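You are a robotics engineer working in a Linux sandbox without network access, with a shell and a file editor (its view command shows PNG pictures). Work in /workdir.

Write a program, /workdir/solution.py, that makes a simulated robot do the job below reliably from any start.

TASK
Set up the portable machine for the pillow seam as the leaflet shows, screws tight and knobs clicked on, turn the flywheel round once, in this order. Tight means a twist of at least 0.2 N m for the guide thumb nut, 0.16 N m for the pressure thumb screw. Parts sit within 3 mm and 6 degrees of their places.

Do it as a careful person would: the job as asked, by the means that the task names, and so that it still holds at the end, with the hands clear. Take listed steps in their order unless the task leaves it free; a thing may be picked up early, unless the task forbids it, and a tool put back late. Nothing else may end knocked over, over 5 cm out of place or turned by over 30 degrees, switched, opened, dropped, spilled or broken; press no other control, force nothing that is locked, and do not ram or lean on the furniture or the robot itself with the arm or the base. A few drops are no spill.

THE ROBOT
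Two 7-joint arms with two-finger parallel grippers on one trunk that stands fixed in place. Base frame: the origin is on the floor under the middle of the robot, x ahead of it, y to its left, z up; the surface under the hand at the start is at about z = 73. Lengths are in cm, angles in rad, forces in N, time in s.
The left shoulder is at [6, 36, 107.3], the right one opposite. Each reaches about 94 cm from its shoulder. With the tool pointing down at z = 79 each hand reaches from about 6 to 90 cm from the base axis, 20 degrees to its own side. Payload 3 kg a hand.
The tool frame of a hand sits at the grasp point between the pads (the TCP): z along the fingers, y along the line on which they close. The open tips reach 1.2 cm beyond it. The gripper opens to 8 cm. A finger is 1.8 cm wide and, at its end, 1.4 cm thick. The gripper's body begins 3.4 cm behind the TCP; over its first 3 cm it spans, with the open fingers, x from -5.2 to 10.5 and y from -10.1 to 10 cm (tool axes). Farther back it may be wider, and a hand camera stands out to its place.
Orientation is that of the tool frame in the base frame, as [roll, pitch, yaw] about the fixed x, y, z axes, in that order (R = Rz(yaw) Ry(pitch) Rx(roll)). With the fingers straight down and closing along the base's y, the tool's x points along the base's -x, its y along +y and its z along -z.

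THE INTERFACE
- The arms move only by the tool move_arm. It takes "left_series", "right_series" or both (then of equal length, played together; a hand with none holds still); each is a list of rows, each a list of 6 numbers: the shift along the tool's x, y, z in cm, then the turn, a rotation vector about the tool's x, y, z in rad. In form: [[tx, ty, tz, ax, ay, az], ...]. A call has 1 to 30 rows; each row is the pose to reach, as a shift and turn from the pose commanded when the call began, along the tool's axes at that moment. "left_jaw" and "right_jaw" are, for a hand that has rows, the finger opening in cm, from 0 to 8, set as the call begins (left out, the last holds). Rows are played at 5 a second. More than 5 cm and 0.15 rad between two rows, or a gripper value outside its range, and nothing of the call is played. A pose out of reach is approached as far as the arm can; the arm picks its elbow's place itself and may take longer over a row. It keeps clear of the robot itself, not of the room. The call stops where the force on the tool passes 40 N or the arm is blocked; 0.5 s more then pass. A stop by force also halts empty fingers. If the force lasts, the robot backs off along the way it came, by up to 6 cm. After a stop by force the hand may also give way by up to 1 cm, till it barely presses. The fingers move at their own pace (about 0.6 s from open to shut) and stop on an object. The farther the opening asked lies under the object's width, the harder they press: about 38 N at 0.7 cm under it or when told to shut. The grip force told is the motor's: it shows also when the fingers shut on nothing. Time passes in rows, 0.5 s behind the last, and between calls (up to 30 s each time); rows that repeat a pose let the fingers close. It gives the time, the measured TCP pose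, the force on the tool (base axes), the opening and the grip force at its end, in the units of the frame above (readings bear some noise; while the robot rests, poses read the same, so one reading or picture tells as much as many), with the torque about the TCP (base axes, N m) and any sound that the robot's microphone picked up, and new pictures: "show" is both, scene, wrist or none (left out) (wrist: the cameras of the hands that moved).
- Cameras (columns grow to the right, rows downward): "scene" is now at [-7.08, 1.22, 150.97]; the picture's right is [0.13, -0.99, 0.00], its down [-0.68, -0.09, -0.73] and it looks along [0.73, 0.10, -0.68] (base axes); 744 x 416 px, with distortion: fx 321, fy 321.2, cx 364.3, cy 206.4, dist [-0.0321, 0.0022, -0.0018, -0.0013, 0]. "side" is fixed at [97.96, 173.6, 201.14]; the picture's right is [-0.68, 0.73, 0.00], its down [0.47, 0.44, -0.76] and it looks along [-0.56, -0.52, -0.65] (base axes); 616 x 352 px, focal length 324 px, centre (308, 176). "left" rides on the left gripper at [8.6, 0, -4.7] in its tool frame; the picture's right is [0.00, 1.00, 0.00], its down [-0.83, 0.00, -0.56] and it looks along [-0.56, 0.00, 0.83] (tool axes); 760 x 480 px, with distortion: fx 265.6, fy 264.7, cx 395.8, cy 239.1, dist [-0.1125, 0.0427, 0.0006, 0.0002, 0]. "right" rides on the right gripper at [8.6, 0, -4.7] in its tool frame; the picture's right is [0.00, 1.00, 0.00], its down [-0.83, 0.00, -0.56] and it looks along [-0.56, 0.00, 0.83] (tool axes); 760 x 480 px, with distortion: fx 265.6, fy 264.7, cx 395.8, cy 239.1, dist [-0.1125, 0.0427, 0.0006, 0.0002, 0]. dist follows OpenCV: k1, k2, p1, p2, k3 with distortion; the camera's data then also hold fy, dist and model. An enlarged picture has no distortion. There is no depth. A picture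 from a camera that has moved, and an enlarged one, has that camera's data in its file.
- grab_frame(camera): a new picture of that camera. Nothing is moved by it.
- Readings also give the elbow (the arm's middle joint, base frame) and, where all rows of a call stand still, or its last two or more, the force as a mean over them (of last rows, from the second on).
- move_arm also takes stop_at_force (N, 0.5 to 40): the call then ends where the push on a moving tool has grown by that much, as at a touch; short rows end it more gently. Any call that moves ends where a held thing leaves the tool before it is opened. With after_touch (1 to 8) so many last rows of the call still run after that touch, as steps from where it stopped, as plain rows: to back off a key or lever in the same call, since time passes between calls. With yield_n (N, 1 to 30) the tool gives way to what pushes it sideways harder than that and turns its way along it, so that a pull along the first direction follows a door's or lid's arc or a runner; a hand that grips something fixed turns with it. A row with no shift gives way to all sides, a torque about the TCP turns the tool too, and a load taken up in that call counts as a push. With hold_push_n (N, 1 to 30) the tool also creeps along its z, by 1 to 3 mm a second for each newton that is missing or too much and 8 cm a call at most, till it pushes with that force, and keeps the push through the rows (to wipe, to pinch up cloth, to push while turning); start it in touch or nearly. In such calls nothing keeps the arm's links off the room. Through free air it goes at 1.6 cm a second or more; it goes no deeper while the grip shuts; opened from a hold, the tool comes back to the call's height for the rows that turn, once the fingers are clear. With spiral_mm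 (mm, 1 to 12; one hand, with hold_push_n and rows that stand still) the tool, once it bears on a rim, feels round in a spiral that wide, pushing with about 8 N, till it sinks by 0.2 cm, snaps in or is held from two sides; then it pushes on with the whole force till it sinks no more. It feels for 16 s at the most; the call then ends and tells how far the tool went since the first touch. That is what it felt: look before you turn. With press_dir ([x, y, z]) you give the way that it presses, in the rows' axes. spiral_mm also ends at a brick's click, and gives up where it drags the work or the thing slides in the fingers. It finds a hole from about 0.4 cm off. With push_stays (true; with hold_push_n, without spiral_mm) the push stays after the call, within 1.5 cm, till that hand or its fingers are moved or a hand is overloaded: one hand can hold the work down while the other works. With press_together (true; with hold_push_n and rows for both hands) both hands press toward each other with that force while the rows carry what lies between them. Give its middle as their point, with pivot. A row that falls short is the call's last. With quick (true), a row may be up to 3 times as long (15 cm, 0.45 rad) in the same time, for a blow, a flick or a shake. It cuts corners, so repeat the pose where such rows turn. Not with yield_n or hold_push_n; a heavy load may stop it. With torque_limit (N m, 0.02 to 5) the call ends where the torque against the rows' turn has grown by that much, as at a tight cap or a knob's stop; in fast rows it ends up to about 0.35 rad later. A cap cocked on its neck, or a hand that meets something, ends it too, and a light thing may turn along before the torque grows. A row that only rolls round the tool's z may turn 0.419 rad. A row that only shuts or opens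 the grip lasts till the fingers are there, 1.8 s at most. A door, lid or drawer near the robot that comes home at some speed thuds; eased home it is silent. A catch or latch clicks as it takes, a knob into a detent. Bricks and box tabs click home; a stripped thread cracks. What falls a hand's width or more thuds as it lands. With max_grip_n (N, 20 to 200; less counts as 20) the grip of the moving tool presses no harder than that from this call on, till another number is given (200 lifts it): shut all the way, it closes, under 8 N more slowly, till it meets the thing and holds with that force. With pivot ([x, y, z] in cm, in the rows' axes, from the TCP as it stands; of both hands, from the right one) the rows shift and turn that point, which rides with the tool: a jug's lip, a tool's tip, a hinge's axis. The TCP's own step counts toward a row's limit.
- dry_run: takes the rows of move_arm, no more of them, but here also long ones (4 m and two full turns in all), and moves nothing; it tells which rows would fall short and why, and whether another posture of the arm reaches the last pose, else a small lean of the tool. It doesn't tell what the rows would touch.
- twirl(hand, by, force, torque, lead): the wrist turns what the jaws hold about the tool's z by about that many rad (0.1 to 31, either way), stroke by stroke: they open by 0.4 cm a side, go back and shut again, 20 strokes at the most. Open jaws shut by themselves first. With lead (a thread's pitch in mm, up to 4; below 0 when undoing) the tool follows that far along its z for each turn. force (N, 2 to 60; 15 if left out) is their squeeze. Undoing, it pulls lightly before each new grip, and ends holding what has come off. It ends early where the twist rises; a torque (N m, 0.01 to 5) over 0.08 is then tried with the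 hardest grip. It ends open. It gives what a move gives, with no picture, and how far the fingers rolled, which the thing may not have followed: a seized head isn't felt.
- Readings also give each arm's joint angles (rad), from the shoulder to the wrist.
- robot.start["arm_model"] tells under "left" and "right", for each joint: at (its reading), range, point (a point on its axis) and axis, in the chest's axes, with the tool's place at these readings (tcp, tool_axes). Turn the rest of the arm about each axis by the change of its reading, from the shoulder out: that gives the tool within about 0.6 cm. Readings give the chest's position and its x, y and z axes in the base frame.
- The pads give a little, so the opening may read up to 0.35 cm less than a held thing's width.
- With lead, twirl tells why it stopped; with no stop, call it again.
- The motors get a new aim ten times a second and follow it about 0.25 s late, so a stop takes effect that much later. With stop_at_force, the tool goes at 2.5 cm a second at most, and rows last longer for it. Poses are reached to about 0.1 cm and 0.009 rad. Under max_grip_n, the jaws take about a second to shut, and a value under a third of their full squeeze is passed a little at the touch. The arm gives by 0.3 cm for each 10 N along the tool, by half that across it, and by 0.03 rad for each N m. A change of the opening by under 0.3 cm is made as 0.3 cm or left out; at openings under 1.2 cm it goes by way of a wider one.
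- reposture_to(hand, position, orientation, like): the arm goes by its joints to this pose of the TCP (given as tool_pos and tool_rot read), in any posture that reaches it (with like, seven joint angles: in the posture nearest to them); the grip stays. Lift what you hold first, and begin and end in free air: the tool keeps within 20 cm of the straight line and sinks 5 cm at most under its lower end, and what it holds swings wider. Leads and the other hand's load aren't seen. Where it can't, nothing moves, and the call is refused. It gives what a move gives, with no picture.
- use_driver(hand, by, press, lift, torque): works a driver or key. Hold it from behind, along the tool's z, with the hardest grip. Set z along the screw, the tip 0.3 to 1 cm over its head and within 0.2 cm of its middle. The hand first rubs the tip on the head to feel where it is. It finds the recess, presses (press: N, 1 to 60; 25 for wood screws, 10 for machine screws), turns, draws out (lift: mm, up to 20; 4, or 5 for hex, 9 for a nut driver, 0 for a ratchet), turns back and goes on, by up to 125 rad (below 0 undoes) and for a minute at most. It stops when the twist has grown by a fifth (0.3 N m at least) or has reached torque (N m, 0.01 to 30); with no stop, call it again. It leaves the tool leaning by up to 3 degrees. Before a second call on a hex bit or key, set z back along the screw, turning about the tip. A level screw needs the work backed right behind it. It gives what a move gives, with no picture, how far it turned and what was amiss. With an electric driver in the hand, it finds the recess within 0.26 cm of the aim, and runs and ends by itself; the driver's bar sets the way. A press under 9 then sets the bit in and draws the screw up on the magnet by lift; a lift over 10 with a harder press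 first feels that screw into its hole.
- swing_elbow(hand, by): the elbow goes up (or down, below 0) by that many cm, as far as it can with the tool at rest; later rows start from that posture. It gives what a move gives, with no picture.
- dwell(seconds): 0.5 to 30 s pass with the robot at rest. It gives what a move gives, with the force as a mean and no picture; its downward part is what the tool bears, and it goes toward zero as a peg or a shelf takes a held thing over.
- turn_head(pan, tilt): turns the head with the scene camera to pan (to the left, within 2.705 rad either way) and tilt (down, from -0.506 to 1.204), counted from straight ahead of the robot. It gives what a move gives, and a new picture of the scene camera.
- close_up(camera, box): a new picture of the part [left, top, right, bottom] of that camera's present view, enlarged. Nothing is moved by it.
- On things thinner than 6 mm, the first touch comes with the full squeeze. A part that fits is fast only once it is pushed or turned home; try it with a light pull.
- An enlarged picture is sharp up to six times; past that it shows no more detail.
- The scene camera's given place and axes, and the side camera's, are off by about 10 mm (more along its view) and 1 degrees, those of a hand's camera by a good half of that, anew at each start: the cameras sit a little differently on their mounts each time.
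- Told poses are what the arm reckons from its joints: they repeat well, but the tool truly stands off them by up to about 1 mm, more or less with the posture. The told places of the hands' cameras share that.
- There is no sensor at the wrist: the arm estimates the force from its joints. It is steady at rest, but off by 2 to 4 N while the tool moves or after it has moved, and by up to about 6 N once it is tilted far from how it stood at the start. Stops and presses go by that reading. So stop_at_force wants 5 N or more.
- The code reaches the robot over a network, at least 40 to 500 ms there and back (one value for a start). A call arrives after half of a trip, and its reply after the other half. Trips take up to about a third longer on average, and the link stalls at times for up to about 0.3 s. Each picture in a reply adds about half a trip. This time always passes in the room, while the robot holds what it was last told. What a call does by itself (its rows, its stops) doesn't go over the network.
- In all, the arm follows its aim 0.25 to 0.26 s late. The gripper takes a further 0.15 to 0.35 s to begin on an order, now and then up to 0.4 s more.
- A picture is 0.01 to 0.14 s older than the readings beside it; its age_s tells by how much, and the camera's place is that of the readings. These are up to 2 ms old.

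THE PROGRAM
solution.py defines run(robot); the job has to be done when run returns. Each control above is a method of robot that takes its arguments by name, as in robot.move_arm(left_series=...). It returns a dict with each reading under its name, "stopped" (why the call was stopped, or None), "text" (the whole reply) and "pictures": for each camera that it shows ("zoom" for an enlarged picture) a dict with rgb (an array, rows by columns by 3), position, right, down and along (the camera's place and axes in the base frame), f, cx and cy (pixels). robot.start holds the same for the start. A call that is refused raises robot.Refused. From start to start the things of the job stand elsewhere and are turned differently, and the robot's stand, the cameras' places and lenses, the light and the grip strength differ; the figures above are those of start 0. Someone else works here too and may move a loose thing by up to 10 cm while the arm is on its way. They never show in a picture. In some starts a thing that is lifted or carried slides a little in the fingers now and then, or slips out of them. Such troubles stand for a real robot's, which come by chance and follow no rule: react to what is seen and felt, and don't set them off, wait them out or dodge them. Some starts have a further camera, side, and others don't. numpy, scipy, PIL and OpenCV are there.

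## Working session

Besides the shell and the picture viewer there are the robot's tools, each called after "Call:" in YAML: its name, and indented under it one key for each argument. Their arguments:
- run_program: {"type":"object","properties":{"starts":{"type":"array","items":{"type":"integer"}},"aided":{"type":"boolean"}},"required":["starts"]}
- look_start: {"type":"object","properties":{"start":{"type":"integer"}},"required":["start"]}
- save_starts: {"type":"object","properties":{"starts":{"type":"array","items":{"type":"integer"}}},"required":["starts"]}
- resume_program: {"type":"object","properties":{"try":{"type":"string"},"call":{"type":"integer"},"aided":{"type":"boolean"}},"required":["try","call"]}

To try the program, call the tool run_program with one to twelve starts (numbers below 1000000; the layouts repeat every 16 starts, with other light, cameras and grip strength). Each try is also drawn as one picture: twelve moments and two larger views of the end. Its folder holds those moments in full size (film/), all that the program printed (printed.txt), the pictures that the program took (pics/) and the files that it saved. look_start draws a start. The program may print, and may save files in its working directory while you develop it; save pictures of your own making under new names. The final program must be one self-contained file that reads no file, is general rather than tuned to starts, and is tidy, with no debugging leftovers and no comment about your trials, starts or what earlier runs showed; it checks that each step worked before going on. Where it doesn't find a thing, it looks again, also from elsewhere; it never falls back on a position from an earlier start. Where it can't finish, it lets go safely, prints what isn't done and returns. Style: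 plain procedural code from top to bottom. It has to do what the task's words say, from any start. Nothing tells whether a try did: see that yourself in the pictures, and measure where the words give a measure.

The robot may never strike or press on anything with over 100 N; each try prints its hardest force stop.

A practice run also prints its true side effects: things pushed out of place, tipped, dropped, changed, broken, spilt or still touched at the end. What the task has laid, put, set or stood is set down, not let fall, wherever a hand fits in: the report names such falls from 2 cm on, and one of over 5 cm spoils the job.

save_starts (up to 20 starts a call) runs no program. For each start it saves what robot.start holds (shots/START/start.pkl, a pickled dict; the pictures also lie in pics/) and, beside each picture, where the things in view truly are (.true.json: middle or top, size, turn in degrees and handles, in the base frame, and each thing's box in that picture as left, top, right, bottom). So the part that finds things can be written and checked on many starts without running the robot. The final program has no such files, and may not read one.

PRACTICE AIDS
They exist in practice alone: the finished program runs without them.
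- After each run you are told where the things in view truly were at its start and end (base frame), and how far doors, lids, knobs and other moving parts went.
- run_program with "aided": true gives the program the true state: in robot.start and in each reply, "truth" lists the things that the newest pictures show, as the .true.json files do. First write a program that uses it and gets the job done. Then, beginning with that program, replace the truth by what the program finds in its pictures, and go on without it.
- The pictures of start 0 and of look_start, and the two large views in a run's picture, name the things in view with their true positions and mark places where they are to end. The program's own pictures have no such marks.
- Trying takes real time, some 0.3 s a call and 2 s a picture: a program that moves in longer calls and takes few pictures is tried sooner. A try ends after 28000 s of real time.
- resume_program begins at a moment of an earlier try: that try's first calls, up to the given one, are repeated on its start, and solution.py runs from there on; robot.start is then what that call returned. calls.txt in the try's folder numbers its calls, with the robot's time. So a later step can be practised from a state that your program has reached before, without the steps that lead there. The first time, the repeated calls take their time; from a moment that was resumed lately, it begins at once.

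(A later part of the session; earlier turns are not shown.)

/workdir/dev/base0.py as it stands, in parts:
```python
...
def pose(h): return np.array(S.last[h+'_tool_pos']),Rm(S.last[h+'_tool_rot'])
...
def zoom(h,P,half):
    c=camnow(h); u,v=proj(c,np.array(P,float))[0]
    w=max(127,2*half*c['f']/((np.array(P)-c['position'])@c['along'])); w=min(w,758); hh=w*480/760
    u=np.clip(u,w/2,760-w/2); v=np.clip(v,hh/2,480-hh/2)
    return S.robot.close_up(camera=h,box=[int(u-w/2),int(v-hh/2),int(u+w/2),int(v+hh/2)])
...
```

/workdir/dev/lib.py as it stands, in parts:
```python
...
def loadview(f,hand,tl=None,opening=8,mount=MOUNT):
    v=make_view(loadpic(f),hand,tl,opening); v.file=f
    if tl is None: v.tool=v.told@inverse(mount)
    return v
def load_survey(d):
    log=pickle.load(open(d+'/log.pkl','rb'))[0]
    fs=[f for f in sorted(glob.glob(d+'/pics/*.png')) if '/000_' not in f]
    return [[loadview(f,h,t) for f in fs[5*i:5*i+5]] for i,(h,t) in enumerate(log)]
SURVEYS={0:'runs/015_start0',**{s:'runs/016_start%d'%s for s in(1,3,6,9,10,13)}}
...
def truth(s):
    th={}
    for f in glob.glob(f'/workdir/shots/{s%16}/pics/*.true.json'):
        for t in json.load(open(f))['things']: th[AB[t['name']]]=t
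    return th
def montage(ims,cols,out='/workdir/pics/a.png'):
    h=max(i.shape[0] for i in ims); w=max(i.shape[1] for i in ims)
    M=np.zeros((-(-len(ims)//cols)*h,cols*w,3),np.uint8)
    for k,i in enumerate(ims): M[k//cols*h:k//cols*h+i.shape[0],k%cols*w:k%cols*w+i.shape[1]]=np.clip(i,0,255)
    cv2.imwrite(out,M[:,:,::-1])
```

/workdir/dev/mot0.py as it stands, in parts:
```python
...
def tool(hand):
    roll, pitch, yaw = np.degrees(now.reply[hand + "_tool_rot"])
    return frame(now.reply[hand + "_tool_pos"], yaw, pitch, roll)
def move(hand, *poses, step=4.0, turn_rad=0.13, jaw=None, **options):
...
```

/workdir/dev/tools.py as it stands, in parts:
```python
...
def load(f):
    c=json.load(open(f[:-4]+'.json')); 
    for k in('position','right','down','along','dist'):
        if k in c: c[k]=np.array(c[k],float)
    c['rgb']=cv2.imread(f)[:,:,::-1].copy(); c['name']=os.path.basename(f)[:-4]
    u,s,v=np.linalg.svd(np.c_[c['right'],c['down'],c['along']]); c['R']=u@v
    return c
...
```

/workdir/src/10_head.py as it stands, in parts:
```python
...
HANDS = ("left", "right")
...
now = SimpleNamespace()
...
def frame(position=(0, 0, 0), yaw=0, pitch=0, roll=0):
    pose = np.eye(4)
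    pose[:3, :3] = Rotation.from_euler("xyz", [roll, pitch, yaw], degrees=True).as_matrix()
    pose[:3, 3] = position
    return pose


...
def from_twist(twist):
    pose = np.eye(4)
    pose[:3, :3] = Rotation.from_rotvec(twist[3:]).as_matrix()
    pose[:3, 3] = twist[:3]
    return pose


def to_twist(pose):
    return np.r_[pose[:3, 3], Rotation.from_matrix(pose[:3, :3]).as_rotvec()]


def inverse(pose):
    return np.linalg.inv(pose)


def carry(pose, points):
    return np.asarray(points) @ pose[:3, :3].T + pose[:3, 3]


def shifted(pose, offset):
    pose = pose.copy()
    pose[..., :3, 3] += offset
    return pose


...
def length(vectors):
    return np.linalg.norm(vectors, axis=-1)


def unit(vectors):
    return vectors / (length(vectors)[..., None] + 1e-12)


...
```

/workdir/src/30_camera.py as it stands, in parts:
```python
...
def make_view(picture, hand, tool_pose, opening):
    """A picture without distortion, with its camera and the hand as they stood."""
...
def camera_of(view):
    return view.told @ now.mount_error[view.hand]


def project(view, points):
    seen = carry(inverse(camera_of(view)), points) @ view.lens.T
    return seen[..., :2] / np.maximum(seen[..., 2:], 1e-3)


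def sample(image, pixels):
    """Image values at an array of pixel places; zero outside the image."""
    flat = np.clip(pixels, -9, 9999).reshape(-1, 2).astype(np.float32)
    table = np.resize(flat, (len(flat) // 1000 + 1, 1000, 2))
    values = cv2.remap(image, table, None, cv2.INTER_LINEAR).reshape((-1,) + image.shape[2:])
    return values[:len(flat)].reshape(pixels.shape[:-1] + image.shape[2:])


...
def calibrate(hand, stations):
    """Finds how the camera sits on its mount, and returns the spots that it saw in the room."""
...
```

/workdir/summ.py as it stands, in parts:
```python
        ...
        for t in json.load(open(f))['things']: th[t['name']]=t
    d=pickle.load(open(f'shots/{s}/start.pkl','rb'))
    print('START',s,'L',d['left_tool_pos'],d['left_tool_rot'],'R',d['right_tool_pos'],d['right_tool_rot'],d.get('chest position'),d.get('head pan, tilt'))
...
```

```bash
cd /workdir && cat > src/20_shapes.py <<'E'
# ---------------------------------------------------------------- shapes

def block(x, y, z, colour=None, bevel=0.0):
    """A box over the given spans, its edges rounded by bevel. Without a colour it is a hollow."""
    low, high = np.transpose([x, y, z])
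    return SimpleNamespace(pose=frame((low + high) / 2), half=(high - low) / 2, round=False,
                           colour=colour, bevel=bevel)


def drum(radius, z, colour=None, at=(0, 0), bevel=0.0):
    """An upright cylinder, its top chamfered by bevel. Without a colour it is a hollow."""
    return SimpleNamespace(pose=frame((*at, (z[0] + z[1]) / 2)), half=np.array([radius, radius, (z[1] - z[0]) / 2]),
                           round=True, colour=colour, bevel=bevel)


def placed(shapes, pose):
    return [SimpleNamespace(**{**vars(shape), "pose": pose @ shape.pose}) for shape in shapes]


def spread(span, spacing, least=1, most=999):
    """Evenly spaced fractions between -1 and 1 for a line of this span."""
    count = int(np.clip(np.ceil(span / spacing), least, most))
    return (np.arange(count) + 0.5) * 2 / count - 1


def edges_of(shapes, spacing=0.15):
    """Rows of point, direction and radius. With a radius, the edge is the outline of a rod round that point."""
    rows = []
    for shape in shapes:
        half, bevel, local = shape.half, shape.bevel, []
        if shape.round:
            for radius, z in dict.fromkeys([(half[0], -half[2]), (half[0] - bevel, half[2])]):
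                local += [(radius * np.cos(a), radius * np.sin(a), z, -np.sin(a), np.cos(a), 0, 0)
                          for a in np.pi * spread(6 * radius, spacing, 16, 60)]
            if shape.colour and half[2] > 0.15:
                local += [(0, 0, t * (half[2] - bevel / 2) - bevel / 2, 0, 0, 1, side * half[0])
                          for t in spread(2 * half[2], spacing, 8, 30) for side in (-1, 1)]
        else:
            for axis, a, b in product(range(3 if shape.colour else 2), (-1, 1), (-1, 1)):
                local += [(*np.roll([t, a, b], axis) * (half - bevel), *np.eye(3)[axis], radius)
                          for t in spread(2 * half[axis], spacing, 1, 40) for radius in dict.fromkeys([bevel, -bevel])]
        local = np.array(local, float)
        rows.append(np.c_[carry(shape.pose, local[:, :3]), local[:, 3:6] @ shape.pose[:3, :3].T, local[:, 6]])
    return np.vstack(rows)


def skin_of(shape, spacing):
    """Points all over a shape's surface."""
    axes = [np.linspace(-1, 1, int(np.ceil(2 * half / spacing)) + 1) for half in shape.half]
    points = np.stack(np.meshgrid(*axes), -1).reshape(-1, 3)
    points = points[abs(points).max(1) > 0.999]
    if shape.round:
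        points[:, :2] = unit(points[:, :2]) * abs(points[:, :2]).max(1, keepdims=True)
    return carry(shape.pose, points * shape.half)


def distance_to(shape, points):
    """Distance of points from a shape; below zero inside it."""
    local = carry(inverse(shape.pose), points)
    beyond = abs(local) - shape.half
    if shape.round:
        beyond = np.stack([length(local[..., :2]) - shape.half[0], beyond[..., 2]], -1)
    return length(np.maximum(beyond, 0)) + np.minimum(beyond.max(-1), 0)


def ray_span(shape, points, eye, grown):
    """How far from each point its ray to the eye enters and leaves the shape."""
    back = inverse(shape.pose)
    start, half = carry(back, points), np.maximum(shape.half + grown, 1e-3)
    way = unit(carry(back, eye) - start) + 1e-9
    ends = np.sort([(-half - start) / way, (half - start) / way], 0)
    enter, leave = ends[0].max(1), ends[1].min(1)
    if shape.round:
        a, b = np.sum(way[:, :2] ** 2, 1), np.sum(way[:, :2] * start[:, :2], 1)
        root = np.sqrt(np.maximum(b * b - a * (np.sum(start[:, :2] ** 2, 1) - half[0] ** 2), 0))
        enter, leave = np.maximum(enter, (-b - root) / a), np.minimum(leave, (-b + root) / a)
    return enter, leave


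def in_sight(view, points, shapes):
    """Which points show in the view, hidden neither by the shapes nor by the hand."""
    pixels, eye = project(view, points), camera_of(view)[:3, 3]
    seen = np.all((pixels > 4) & (pixels < np.array(view.image.shape[1::-1]) - 5), 1)
    points, start, clear = points[seen], np.zeros(seen.sum()), np.ones(seen.sum(), bool)
    for shape in shapes:
        if not shape.colour:
            enter, leave = ray_span(shape, points, eye, 0.02)
            start = np.where((enter < start + 0.01) & (leave > start), leave, start)
    for shape in shapes + placed(hand_shapes(view.opening)[:7], view.tool):
        if shape.colour:
            enter, leave = ray_span(shape, points, eye, -0.02 - 0.3 * shape.bevel * (not shape.round))
            clear &= leave <= np.maximum(enter, start)
    seen[seen] = clear
    return seen


def hand_shapes(opening):
    """The gripper in the tool frame: six pieces of the fingers, the body, and what stands out from it."""
    gap = opening / 2
    finger = [block((-0.9, 0.9), (gap, gap + 1.45), (-0.6, 1.2), "black"),
              block((-1.0, 1.0), (gap + 0.1, gap + 2.1), (-1.6, -0.6), "white"),
              block((-1.05, 1.05), (gap + 0.6, gap + 2.7), (-3.4, -1.6), "white")]
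    return finger + placed(finger, frame(yaw=180)) + [
        block((-2.1, 2.1), (-10.4, 10.4), (-11, -3.4), "white"),
        block((-5.25, 3.2), (-2.2, 2.2), (-11, -4.6), "black"),
        block((3.2, 10.6), (-1.6, 1.6), (-9.5, -5.0), "black"),
        block((-2.5, 2.5), (-9, 9), (-14.5, -11), "white"),
        drum(4.5, (-17, -11), "white")]


E
cat > src/22_models.py <<'E'
def knob_shapes(colour):
    return [drum(1.56, (0, 1.6), colour, bevel=0.26), drum(1.15, (1.6, 1.6)), drum(1.0, (1.6, 1.6))]


SHAPES = {
    "machine": [
        drum(1.75, (3.8, 4.6), None, (-9.39, -3.2)),
        block((-12.0, -6.8), (-5.1, -1.3), (4.6, 5.3)),
        block((-17.9, 17.9), (-7.0, 7.0), (0, 1.5), "teal"),
        block((-13.3, 17.8), (-6.95, 6.95), (1.5, 5.3), "slate"),
        block((-12.3, 17.5), (-1.1, 5.1), (15.3, 20.5), "white", 0.7),
        block((-12.3, -6.6), (-1.1, 5.1), (11.3, 20.5), "white", 0.7),
        block((10.9, 17.5), (-1.1, 5.1), (4.0, 20.5), "white", 0.7),
        *placed([drum(3.25, (17.5, 20.0), "teal", bevel=0.3)], frame((0, 2.0, 17.0), pitch=90)),
        *placed([drum(2.2, (1.1, 2.1), "teal", bevel=0.2)], frame((14.6, 0, 12.5), roll=90)),
        block((-10.1, -8.7), (0.4, 3.6), (6.85, 7.0), "steel"),
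        drum(0.25, (7.0, 11.3), "steel", (-9.4, 3.0)),
        drum(0.25, (5.3, 5.8), "steel", (-7.5, 0.0), 0.1),
        drum(0.25, (5.3, 5.8), "steel", (-11.3, -6.17), 0.1),
        drum(0.25, (5.3, 6.1), "steel", (-5.32, -4.73), 0.1),
        drum(0.3, (5.3, 7.9), "steel", (-3.33, -4.73), 0.1),
        drum(0.35, (1.5, 3.15), "steel", (-15.63, -4.0), 0.1),
        drum(0.35, (1.5, 3.15), "steel", (-15.63, 4.0), 0.1),
        drum(0.3, (20.5, 21.6), "steel", (-9.9, 2.0), 0.1),
        drum(0.3, (20.5, 21.3), "steel", (-4.15, 2.0), 0.1),
        drum(0.3, (20.5, 21.3), "steel", (1.74, 2.0), 0.1),
        drum(0.3, (20.5, 21.3), "steel", (8.13, 2.0), 0.1),
        drum(0.28, (21.0, 22.4), "steel", (14.45, 2.0), 0.1),
        drum(0.7, (20.5, 21.0), "steel", (14.45, 2.0)),
        drum(0.4, (20.5, 21.8), "slate", (16.2, 3.05), 0.1)],
    "case": [drum(1.7, (0, 1.35), "black"), drum(1.1, (0.2, 1.15)), drum(1.3, (1.15, 1.35))],
    "bobbin": [drum(1.0, (1.08, 1.15), "white"), drum(0.95, (0.07, 1.08), "orange"), drum(1.0, (0, 0.07), "white"),
               drum(0.32, (0, 1.15))],
    "plate": [block((-2.8, 2.8), (-5.3, 5.3), (0, 0.5), "steel"), block((-1.68, 1.68), (-3.36, 0.0), (0, 0.5)),
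              drum(0.33, (0, 0.5), None, (1.9, 1.52)), drum(0.33, (0, 0.5), None, (-1.9, -4.65))],
    "cover": [block((-1.95, 1.95), (-1.95, 1.95), (0.5, 0.65), "sky"), block((-1.6, 1.6), (-1.6, 1.6), (0, 0.5), "sky"),
              block((-1.2, 1.2), (-0.35, 0.35), (0.65, 1.6), "sky")],
    "guide": [block((-1.3, 3.15), (-3.6, -0.85), (0, 1.0), "olive"), block((-1.3, -0.35), (-0.85, 3.6), (0, 1.0), "olive"),
              block((-3.15, -1.3), (1.55, 3.6), (0.55, 1.25), "olive"),
              drum(0.33, (0, 1.0), None, (-0.42, -2.22)), drum(0.35, (0, 1.0), None, (1.58, -2.22))],
    "nut": [drum(1.27, (0.3, 1.4), "steel", bevel=0.05), drum(0.75, (0, 0.3), "steel"), drum(0.33, (0, 1.4))],
    "extension": [block((-2.15, 2.15), (-7.0, 7.0), (0, 3.8), "slate")],
    "width knob": knob_shapes("red"),
    "tension knob": knob_shapes("teal"),
    "screw": [drum(1.27, (0, 1.7), "steel", bevel=0.17)],
    "spare bobbin": [drum(1.0, (1.08, 1.15), "blue"), drum(0.45, (0.07, 1.08), "blue"), drum(1.0, (0, 0.07), "blue"),
                     drum(0.32, (0, 1.15))],
    "pin": [drum(1.2, (0, 1.2), "white"), drum(0.3, (1.2, 6.9), "white", bevel=0.15), drum(0.4, (0, 0.9))],
    "felt": [drum(1.55, (0, 0.4), "green"), drum(0.38, (0, 0.4))],
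    "spool": [drum(1.3, (4.2, 4.4), "cream"), drum(1.2, (0.2, 4.2), "orange"), drum(1.3, (0, 0.2), "cream"),
              drum(0.38, (0, 4.4))],
    "cap": [drum(1.5, (0, 1.3), "yellow", bevel=0.15)],
}


E
cat > src/32_fit.py <<'E'
# ---------------------------------------------------------------- fitting shapes to pictures

def outline(view, edges, pose):
    """Points of the edges as this view sees them, with their directions."""
    points, along, radius = carry(pose, edges[:, :3]), edges[:, 3:6] @ pose[:3, :3].T, edges[:, 6:]
    aside = np.cross(along, camera_of(view)[:3, 3] - points)
    near = np.minimum(abs(radius) / (length(aside)[:, None] + 1e-9), 1)
    aside = unit(aside)
    return points + radius * np.sqrt(1 - near ** 2) * aside + abs(radius) * near * np.cross(aside, along), along


def normals_in(view, points, along):
    return unit(project(view, points + 0.01 * along) - project(view, points))[:, ::-1] * (1, -1)


def edge_offsets(view, points, along, reach):
    """For each point: the way across its edge, how far that way the picture's edge lies, and how clear it is."""
    across = unit(np.cross(along, points - camera_of(view)[:3, 3]))
    pixel = np.median(length(points - camera_of(view)[:3, 3])) / view.lens[0, 0]
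    reach = max(reach, 2.5 * pixel)
    steps = np.arange(-np.ceil(reach / pixel) - 3, np.ceil(reach / pixel) + 3.1, 0.5) * pixel
    strip = (points[:, None, None] + across[:, None, None] * steps[:, None, None]
             + along[:, None, None] * pixel * np.arange(-3, 3.1, 1.5)[:, None])
    profile = sample(view.image, project(view, strip)).astype(np.float32).mean(2)
    slope = length(cv2.GaussianBlur(profile[:, 4:] - profile[:, :-4], (7, 1), 1.3))
    before, peak, after, steps = slope[:, :-2], slope[:, 1:-1], slope[:, 2:], steps[3:-3]
    clearness = peak ** 2 / (peak ** 2 + 9 ** 2) * ((peak >= before) & (peak > after))
    best = np.arange(len(points)), np.argmax(clearness * peak ** 0.25 * np.exp(-(steps / reach) ** 2), 1)
    finer = (before[best] - after[best]) / np.minimum(before[best] - 2 * peak[best] + after[best], -1e-6)
    return across, steps[best[1]] + np.clip(finer, -1, 1) * pixel / 4, clearness[best], pixel


def fit(shapes, pose, views, doubt, axes=None, reaches=(0.4, 0.2, 0.1, 0.06), others=(), within=None):
    """Moves the shapes till their edges lie on those in the views.

    doubt says how far pose may be off (three shifts, three turns) in the frame axes. within keeps to the edges
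    that near to its origin. Returns the pose and the share of the edges in sight that were found.
    """
    edges, axes = edges_of(shapes), pose if axes is None else axes
    if within:
        edges = edges[length(carry(pose, edges[:, :3]) - axes[:3, 3]) < within]
    stiffness, twist, share = 1 / np.r_[doubt[:3], np.radians(doubt[3:])] ** 2, np.zeros(6), 0
    for reach in reaches:
        seen = None
        for _ in range(3):
            trial = axes @ from_twist(twist) @ inverse(axes) @ pose
            outlines = [outline(view, edges, trial) for view in views]
            seen = seen or [in_sight(view, points, placed(shapes, trial) + list(others))
                            for view, (points, _) in zip(views, outlines)]
            rows = []
            for view, (points, along), keep in zip(views, outlines, seen):
                if keep.any():
                    across, offset, clearness, pixel = edge_offsets(view, points[keep], along[keep], reach)
                    across, lever = across @ axes[:3, :3], carry(inverse(axes), points[keep]) - twist[:3]
                    rows.append(np.c_[across, np.cross(lever, across), offset, clearness, np.full(keep.sum(), pixel)])
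            if not rows:
                return pose, 0
            rows = np.vstack(rows)
            effect, (offset, clearness, pixel), change = rows[:, :6], rows[:, 6:].T, np.zeros(6)
            for slack in reach * np.array([1, 0.5, 0.3, 0.25]):
                weight = clearness / (slack ** 2 + (offset - effect @ change) ** 2) / 8
                change = np.linalg.solve(effect.T @ (effect * weight[:, None]) + np.diag(stiffness),
                                         effect.T @ (weight * offset) - stiffness * twist)
            twist += change
            share = np.sum(clearness * (abs(offset) < np.maximum(reach / 2, 1.5 * pixel))) / max(len(rows), 30)
    return axes @ from_twist(twist) @ inverse(axes) @ pose, share


E
cat >> dev/lib.py <<'E'
def draw(view,shapes,pose,size=300,others=(),margin=1.25,at=None,rad=None,text=''):
    p,a=outline(view,edges_of(shapes),pose); k=in_sight(view,p,placed(shapes,pose)+list(others)); uv=project(view,p)
    if at is None: c=(uv.min(0)+uv.max(0))/2; r=(uv.max(0)-uv.min(0)).max()/2*margin
    else: c=project(view,np.array(at)); r=rad*view.lens[0,0]/carry(inverse(camera_of(view)),at)[2]
    s=-size/2/r; A=np.array([[s,0,size/2-s*c[0]],[0,s,size/2-s*c[1]]])
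    im=cv2.warpAffine(view.image,A,(size,size),flags=cv2.INTER_CUBIC)
    for q in uv[k]@A[:,:2].T+A[:,2]:
        q=np.round(q).astype(int)
        if 0<=q.min() and q.max()<size: im[q[1],q[0]]=(255,0,255); 
        if 0<=q.min() and q.max()<size-1: im[q[1]+1,q[0]]=(255,255,0)
    if text: cv2.putText(im,text,(2,11),0,.38,(255,255,0))
    return im
def true_pose(t): return frame((*t['centre'][:2],t['centre'][2]-t['size'][2]/2),t['yaw'])
def old_views():
    V=[]
    for f in sorted(glob.glob('runs/005_start5/pics/*zoom.png'))[:-4]: V.append(loadview(f,'left'))
    for f in sorted(glob.glob('runs/006_start5/pics/*zoom.png')): V.append(loadview(f,'left' if int(os.path.basename(f)[:3])<38 else 'right'))
    return V
def stations_of(V):
    S=[]
    for v in V:
        if S and length(S[-1][0].told[:3,3]-v.told[:3,3])<.2: S[-1].append(v)
        else: S.append([v])
    return S
E
cat > dev/t_fit.py <<'E'
exec(open('dev/lib.py').read())
st=load_survey(SURVEYS[0]); print(inverse(st[0][0].tool)@st[0][0].told)
st=load_survey(SURVEYS[3]); print(inverse(st[0][0].tool)@st[0][0].told)
V=old_views()
F=[loadview(f,'left' if 'left' in f else 'right') for f in sorted(glob.glob('runs/00[56]_start5/pics/*t.png')) if '000_' not in f]
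for h in HANDS:
    c=calibrate(h,stations_of(sorted([v for v in V+F if v.hand==h],key=lambda v:v.file))); m=to_twist(now.mount_error[h]); print(len(c),m[:3],np.degrees(m[3:]))
pickle.dump(now.mount_error,open('dev/cal5.pkl','wb'))
T=truth(5); ims=[]
for n in SHAPES:
    if n in('machine','pin'): continue
    P=true_pose(T[n]); vs=[v for v in V if in_sight(v,np.array([T[n]['centre']]),placed(SHAPES['machine'],true_pose(T['machine'])))[0]]
    vs=sorted(vs,key=lambda v:length(project(v,np.array(T[n]['centre']))-(380,240)))[:3]
    t=time.time(); Q,sh=fit(SHAPES[n],P,vs,(.5,.5,.5,1,1,5)); print(n,len(vs),Q[:3,3]-P[:3,3],'%.2f %.1fs'%(sh,time.time()-t))
    ims+=[draw(v,SHAPES[n],Q,250) for v in vs]
montage(ims,6)
E
python3 dev/t_fit.py
```

```text
[[ 0.002 -0.824 -0.566  8.569]
 [ 1.     0.002  0.001  0.063]
 [ 0.    -0.566  0.824 -4.743]
 [ 0.     0.     0.     1.   ]]
[[ 0.003 -0.826 -0.564  8.673]
 [ 1.     0.004 -0.001  0.187]
 [ 0.003 -0.564  0.826 -4.717]
 [ 0.     0.     0.     1.   ]]
1931 [ 0.237  0.736 -1.547] [-0.172 -0.422  0.353]
88 [ 0.654 -0.023 -0.361] [-0.2   -0.109 -0.048]
case 3 [0.171 0.097 0.002] 0.62 0.3s
bobbin 3 [0.1   0.055 0.086] 0.56 0.2s
plate 3 [0.073 0.083 0.12 ] 0.59 0.4s
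cover 3 [0.204 0.041 0.012] 0.60 0.3s
guide 3 [0.063 0.072 0.029] 0.56 0.4s
nut 3 [0.168 0.072 0.014] 0.58 0.1s
extension 3 [0.056 0.047 0.056] 0.79 0.2s
width knob 3 [0.137 0.173 0.129] 0.65 0.1s
tension knob 3 [0.18  0.058 0.099] 0.39 0.2s
screw 3 [ 0.439 -0.165  0.313] 0.56 0.1s
spare bobbin 3 [-0.271 -0.496 -0.154] 0.36 0.2s
felt 3 [ 0.111 -0.269  0.08 ] 0.41 0.2s
spool 3 [-0.09  -0.493  0.004] 0.43 0.3s
cap 3 [-0.119  0.029 -0.061] 0.60 0.1s
```

View /workdir/pics/a.png

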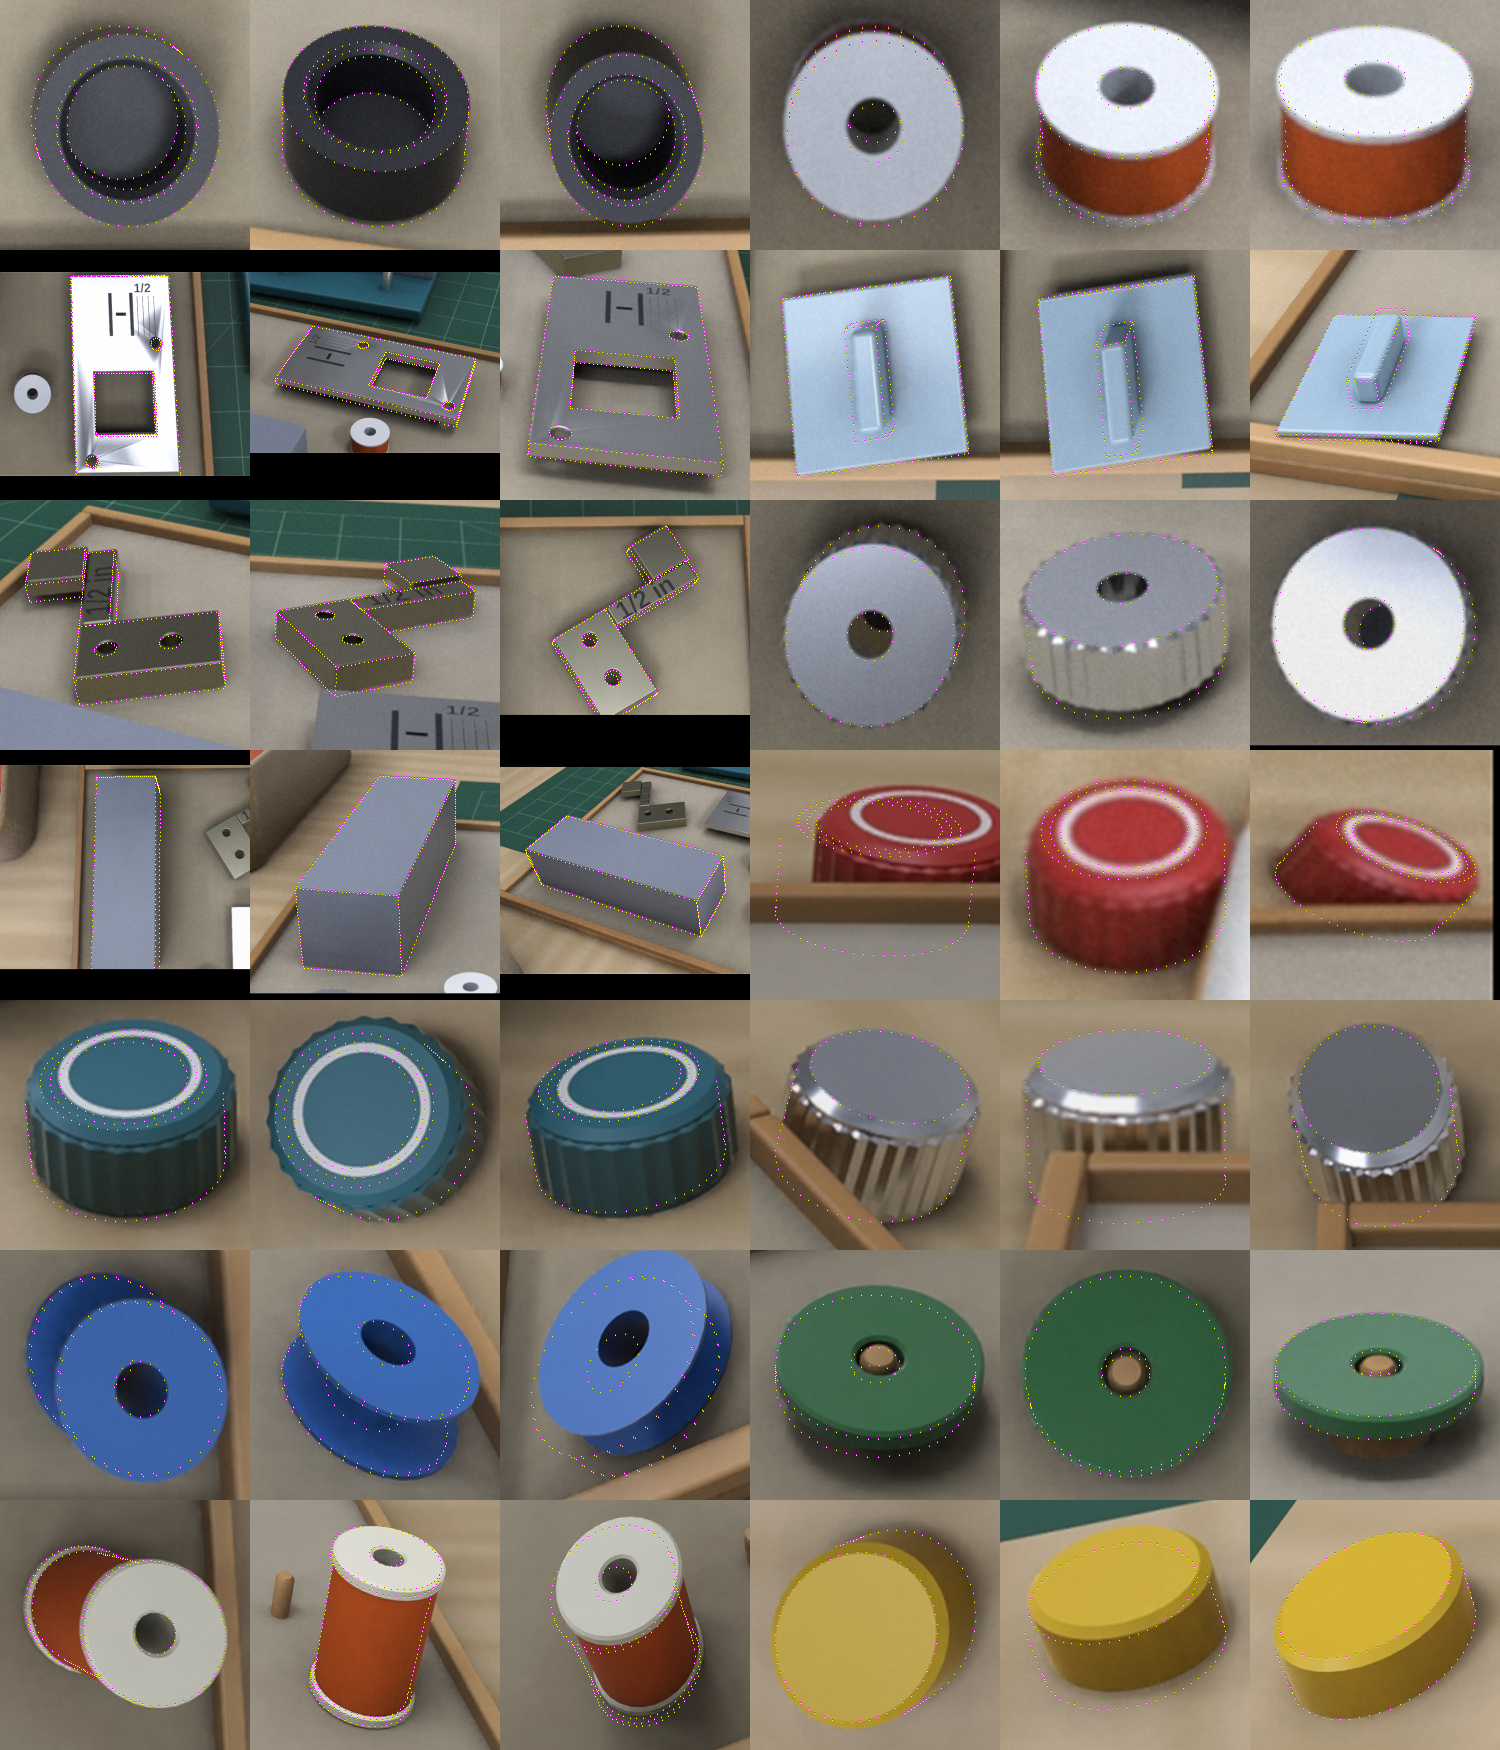

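```bash
cd /workdir && cat >> dev/lib.py <<'E'
import re
def refine_dims(src,insts,reaches=(.2,.15,.1,.07,.05,.05),view_sigma=.1,fixed=(),tilt=.01,prior=.15):
    """src: model text; insts: list of [pose, views, others]; equal literals are tied"""
    names=[n for n in dict.fromkeys(re.findall(r'\d+\.\d+',src)) if n not in fixed]; x0=np.array([float(n) for n in names]); x=x0.copy()
    text=lambda x,f='%.7f': re.sub(r'\d+\.\d+',lambda m:f%x[names.index(m[0])] if m[0] in names else m[0],src)
    nd=len(x); nv=sum(len(i[1]) for i in insts); N=nd+6*len(insts)+3*nv; off=np.zeros((nv,3))
    for reach in reaches:
      for it in range(2):
        sh=eval(text(x)); E=edges_of(sh,.1); dE=[]
        for k in range(nd):
            for e in(1e-4,-1e-4):
                E2=edges_of(eval(text(x+e*np.eye(nd)[k])),.1)
                if E2.shape==E.shape: dE.append((E2,e)); break
            else: dE.append((E,1))
        H=np.zeros((N,N)); g=np.zeros(N); j=0; res=[]
        for i,(P,vs,others) in enumerate(insts):
            for v in vs:
                Q=shifted(P,off[j]); p,a=outline(v,E,Q); k=in_sight(v,p,placed(sh,Q)+others)
                if k.sum()>5:
                    ac,o,c,px=edge_offsets(v,p[k],a[k],reach)
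                    J=np.c_[np.array([np.sum((outline(v,E2[k],Q)[0]-p[k])*ac,1)/e for E2,e in dE]).T,ac,np.cross(p[k]-P[:3,3],ac),ac]
                    w=c/(max(reach/4,px/2)**2+o**2)/8; idx=np.r_[:nd,nd+6*i+np.arange(6),nd+6*len(insts)+3*j+np.arange(3)]
                    H[np.ix_(idx,idx)]+=J.T@(J*w[:,None]); g[idx]+=J.T@(w*o); res.append(c*(abs(o)<max(.03,px)))
                j+=1
        pr=np.r_[np.full(nd,1/prior**2),np.tile([1,1,1,1/tilt**2*100,1/tilt**2*100,1e3],len(insts)),np.full(3*nv,1/view_sigma**2)]
        d=np.linalg.solve(H+np.diag(pr),g-pr*np.r_[x-x0,np.zeros(6*len(insts)),off.ravel()])
        x+=d[:nd]; off+=d[nd+6*len(insts):].reshape(-1,3)
        for i,I in enumerate(insts):
            t=d[nd+6*i:nd+6*i+6]; P=I[0].copy(); P[:3,:3]=Rotation.from_rotvec(t[3:]).as_matrix()@P[:3,:3]; P[:3,3]+=t[:3]; I[0]=P
    return text(x,'%.2f'),off,np.concatenate(res).mean()
def model_src(n):
    s=open('/workdir/src/22_models.py').read(); i=s.index('"%s": '%n)+len(n)+4
    if s[i]!='[': i=s.index('return ')+7
    j=i;d=0
    while True:
        d+=(s[j]=='[')-(s[j]==']'); j+=1
        if d==0: return s[i:j].replace('colour','"red"')
E
cat > dev/t_dims.py <<'E'
exec(open('dev/lib.py').read())
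for s in(0,3):
    d=pickle.load(open(f'shots/{s}/start.pkl','rb'))
    for h in HANDS:
        r,p,y=np.degrees(d[h+'_tool_rot']); print(to_twist(inverse(frame(d[h+'_tool_pos'],y,p,r))@make_view(d['pictures'][h],h,None,8).told))
V=old_views(); now.mount_error=pickle.load(open('dev/cal5.pkl','rb')); T=truth(5)
MS=placed(SHAPES['machine'],true_pose(T['machine']))
# right camera: calibrate on the parts' true places
now.mount_error['right']=from_twist([.66,0,.1,0,0,0])
RP=['width knob','tension knob','screw','spare bobbin','felt','spool','cap']
for it in range(3):
    obs=[]
    for n in RP:
        P=true_pose(T[n]); c=np.array(T[n]['centre'])
        for v in V:
            if v.hand=='right' and in_sight(v,c[None],MS)[0]:
                ax=camera_of(v).copy(); w=unit(c-ax[:3,3]); u=unit(np.cross(w,[0,1,0.1])); ax[:3,:3]=np.c_[u,np.cross(w,u),w]; ax[:3,3]=c
                Q,sh=fit(SHAPES[n],P,[v],(1,1,.01,.01,.01,.01),ax,(.8,.4,.2,.1))
                obs.append((v,c,project(v,c+Q[:3,3]-P[:3,3])))
    def res(t):
        now.mount_error['right']=from_twist(t); return np.concatenate([project(v,c)-uv for v,c,uv in obs])
    r=least_squares(res,to_twist(now.mount_error['right']),loss='cauchy',f_scale=5); res(r.x); print(r.x,np.median(abs(r.fun)))
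pickle.dump(now.mount_error,open('dev/cal5.pkl','wb'))
ims=[]
for n in SHAPES:
    if n=='machine': continue
    P=true_pose(T[n]); c=np.array(T[n]['centre'])
    vs=[v for v in V if in_sight(v,c[None],MS)[0] and length(v.told[:3,3]-c)<33]
    vs=sorted(vs,key=lambda v:length(project(v,c)-(380,240)))[:8]
    if n=='pin':
        P=max((fit(SHAPES[n],frame((*c[:2],74.42),y,99)@frame((0,0,-3.45)),vs,(.5,.5,.5,9,9,.1),reaches=(.5,.3,.1)) for y in range(-90,0,15)),key=lambda r:r[1])[0]
    I=[[P,vs,MS]]; txt,off,q=refine_dims(model_src(n),I,tilt=1 if n=='pin' else .01)
    print(n,T[n]['size'],len(vs),'%.2f'%q,I[0][0][:3,3]-P[:3,3],re.sub(r'\s+',' ',txt))
    ims+=[draw(v,eval(txt),shifted(I[0][0],o),250) for v,o in list(zip(vs,off))[:2]]
montage(ims,6)
E
python3 dev/t_dims.py
```

```text
[ 8.499  0.051 -4.753 -0.47  -0.468  1.519]
[ 8.66  -0.062 -4.75  -0.469 -0.469  1.52 ]
[ 8.58   0.116 -4.747 -0.465 -0.468  1.519]
[ 8.52  -0.102 -4.77  -0.467 -0.468  1.52 ]
[ 0.914  0.198  0.407  0.008 -0.001 -0.004] 1.5439989119784912
[ 0.902  0.205  0.418  0.008 -0.001 -0.004] 1.4778044868984637
[ 0.91   0.2    0.424  0.008 -0.001 -0.004] 1.3802210883874864
case [3.4, 3.4, 1.4] 3 0.67 [0.134 0.067 0.089] [drum(1.69, (0, 1.34), "black"), drum(1.24, (0.05, 1.04)), drum(1.25, (1.04, 1.34))]
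bobbin [2.0, 2.0, 1.2] 8 0.88 [0.114 0.072 0.199] [drum(1.03, (1.00, 1.00), "white"), drum(0.97, (-0.00, 1.00), "orange"), drum(1.03, (0, -0.00), "white"), drum(0.30, (0, 1.00))]
plate [5.6, 10.6, 0.5] 7 0.85 [0.114 0.095 0.05 ] [block((-2.79, 2.79), (-5.28, 5.28), (0, 0.50), "steel"), block((-1.69, 1.69), (-3.38, -0.01), (0, 0.50)), drum(0.32, (0, 0.50), None, (1.89, 1.50)), drum(0.32, (0, 0.50), None, (-1.89, -4.70))]
cover [3.9, 3.9, 1.6] 3 0.82 [ 0.129  0.027 -0.031] [block((-1.95, 1.95), (-1.95, 1.95), (0.69, 0.69), "sky"), block((-1.59, 1.59), (-1.59, 1.59), (0, 0.69), "sky"), block((-1.05, 1.05), (-0.27, 0.27), (0.69, 1.59), "sky")]
guide [6.3, 7.2, 1.2] 2 0.69 [0.041 0.097 0.122] [block((-1.25, 3.22), (-3.54, -0.85), (0, 1.00), "olive"), block((-1.25, -0.37), (-0.85, 3.54), (0, 1.00), "olive"), block((-3.22, -1.25), (1.69, 3.54), (0.54, 1.16), "olive"), drum(0.33, (0, 1.00), None, (-0.40, -2.20)), drum(0.37, (0, 1.00), None, (1.58, -2.20))]
nut [2.6, 2.6, 1.4] 3 0.80 [ 0.142  0.074 -0.004] [drum(1.24, (0.12, 1.41), "steel", bevel=-0.01), drum(0.75, (0, 0.12), "steel"), drum(0.33, (0, 1.41))]
extension [4.3, 14.0, 3.8] 3 0.85 [0.081 0.038 0.043] [block((-2.13, 2.13), (-6.97, 6.97), (0, 3.76), "slate")]Traceback (most recent call last):
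  File "/workdir/dev/t_dims.py", line 32, in <module>
    I=[[P,vs,MS]]; txt,off,q=refine_dims(model_src(n),I,tilt=1 if n=='pin' else .01)
                             ~~~~~~~~~~~^^^^^^^^^^^^^^^^^^^^^^^^^^^^^^^^^^^^^^^^^^^^
  File "<string>", line 81, in refine_dims
ValueError: need at least one array to concatenate
```

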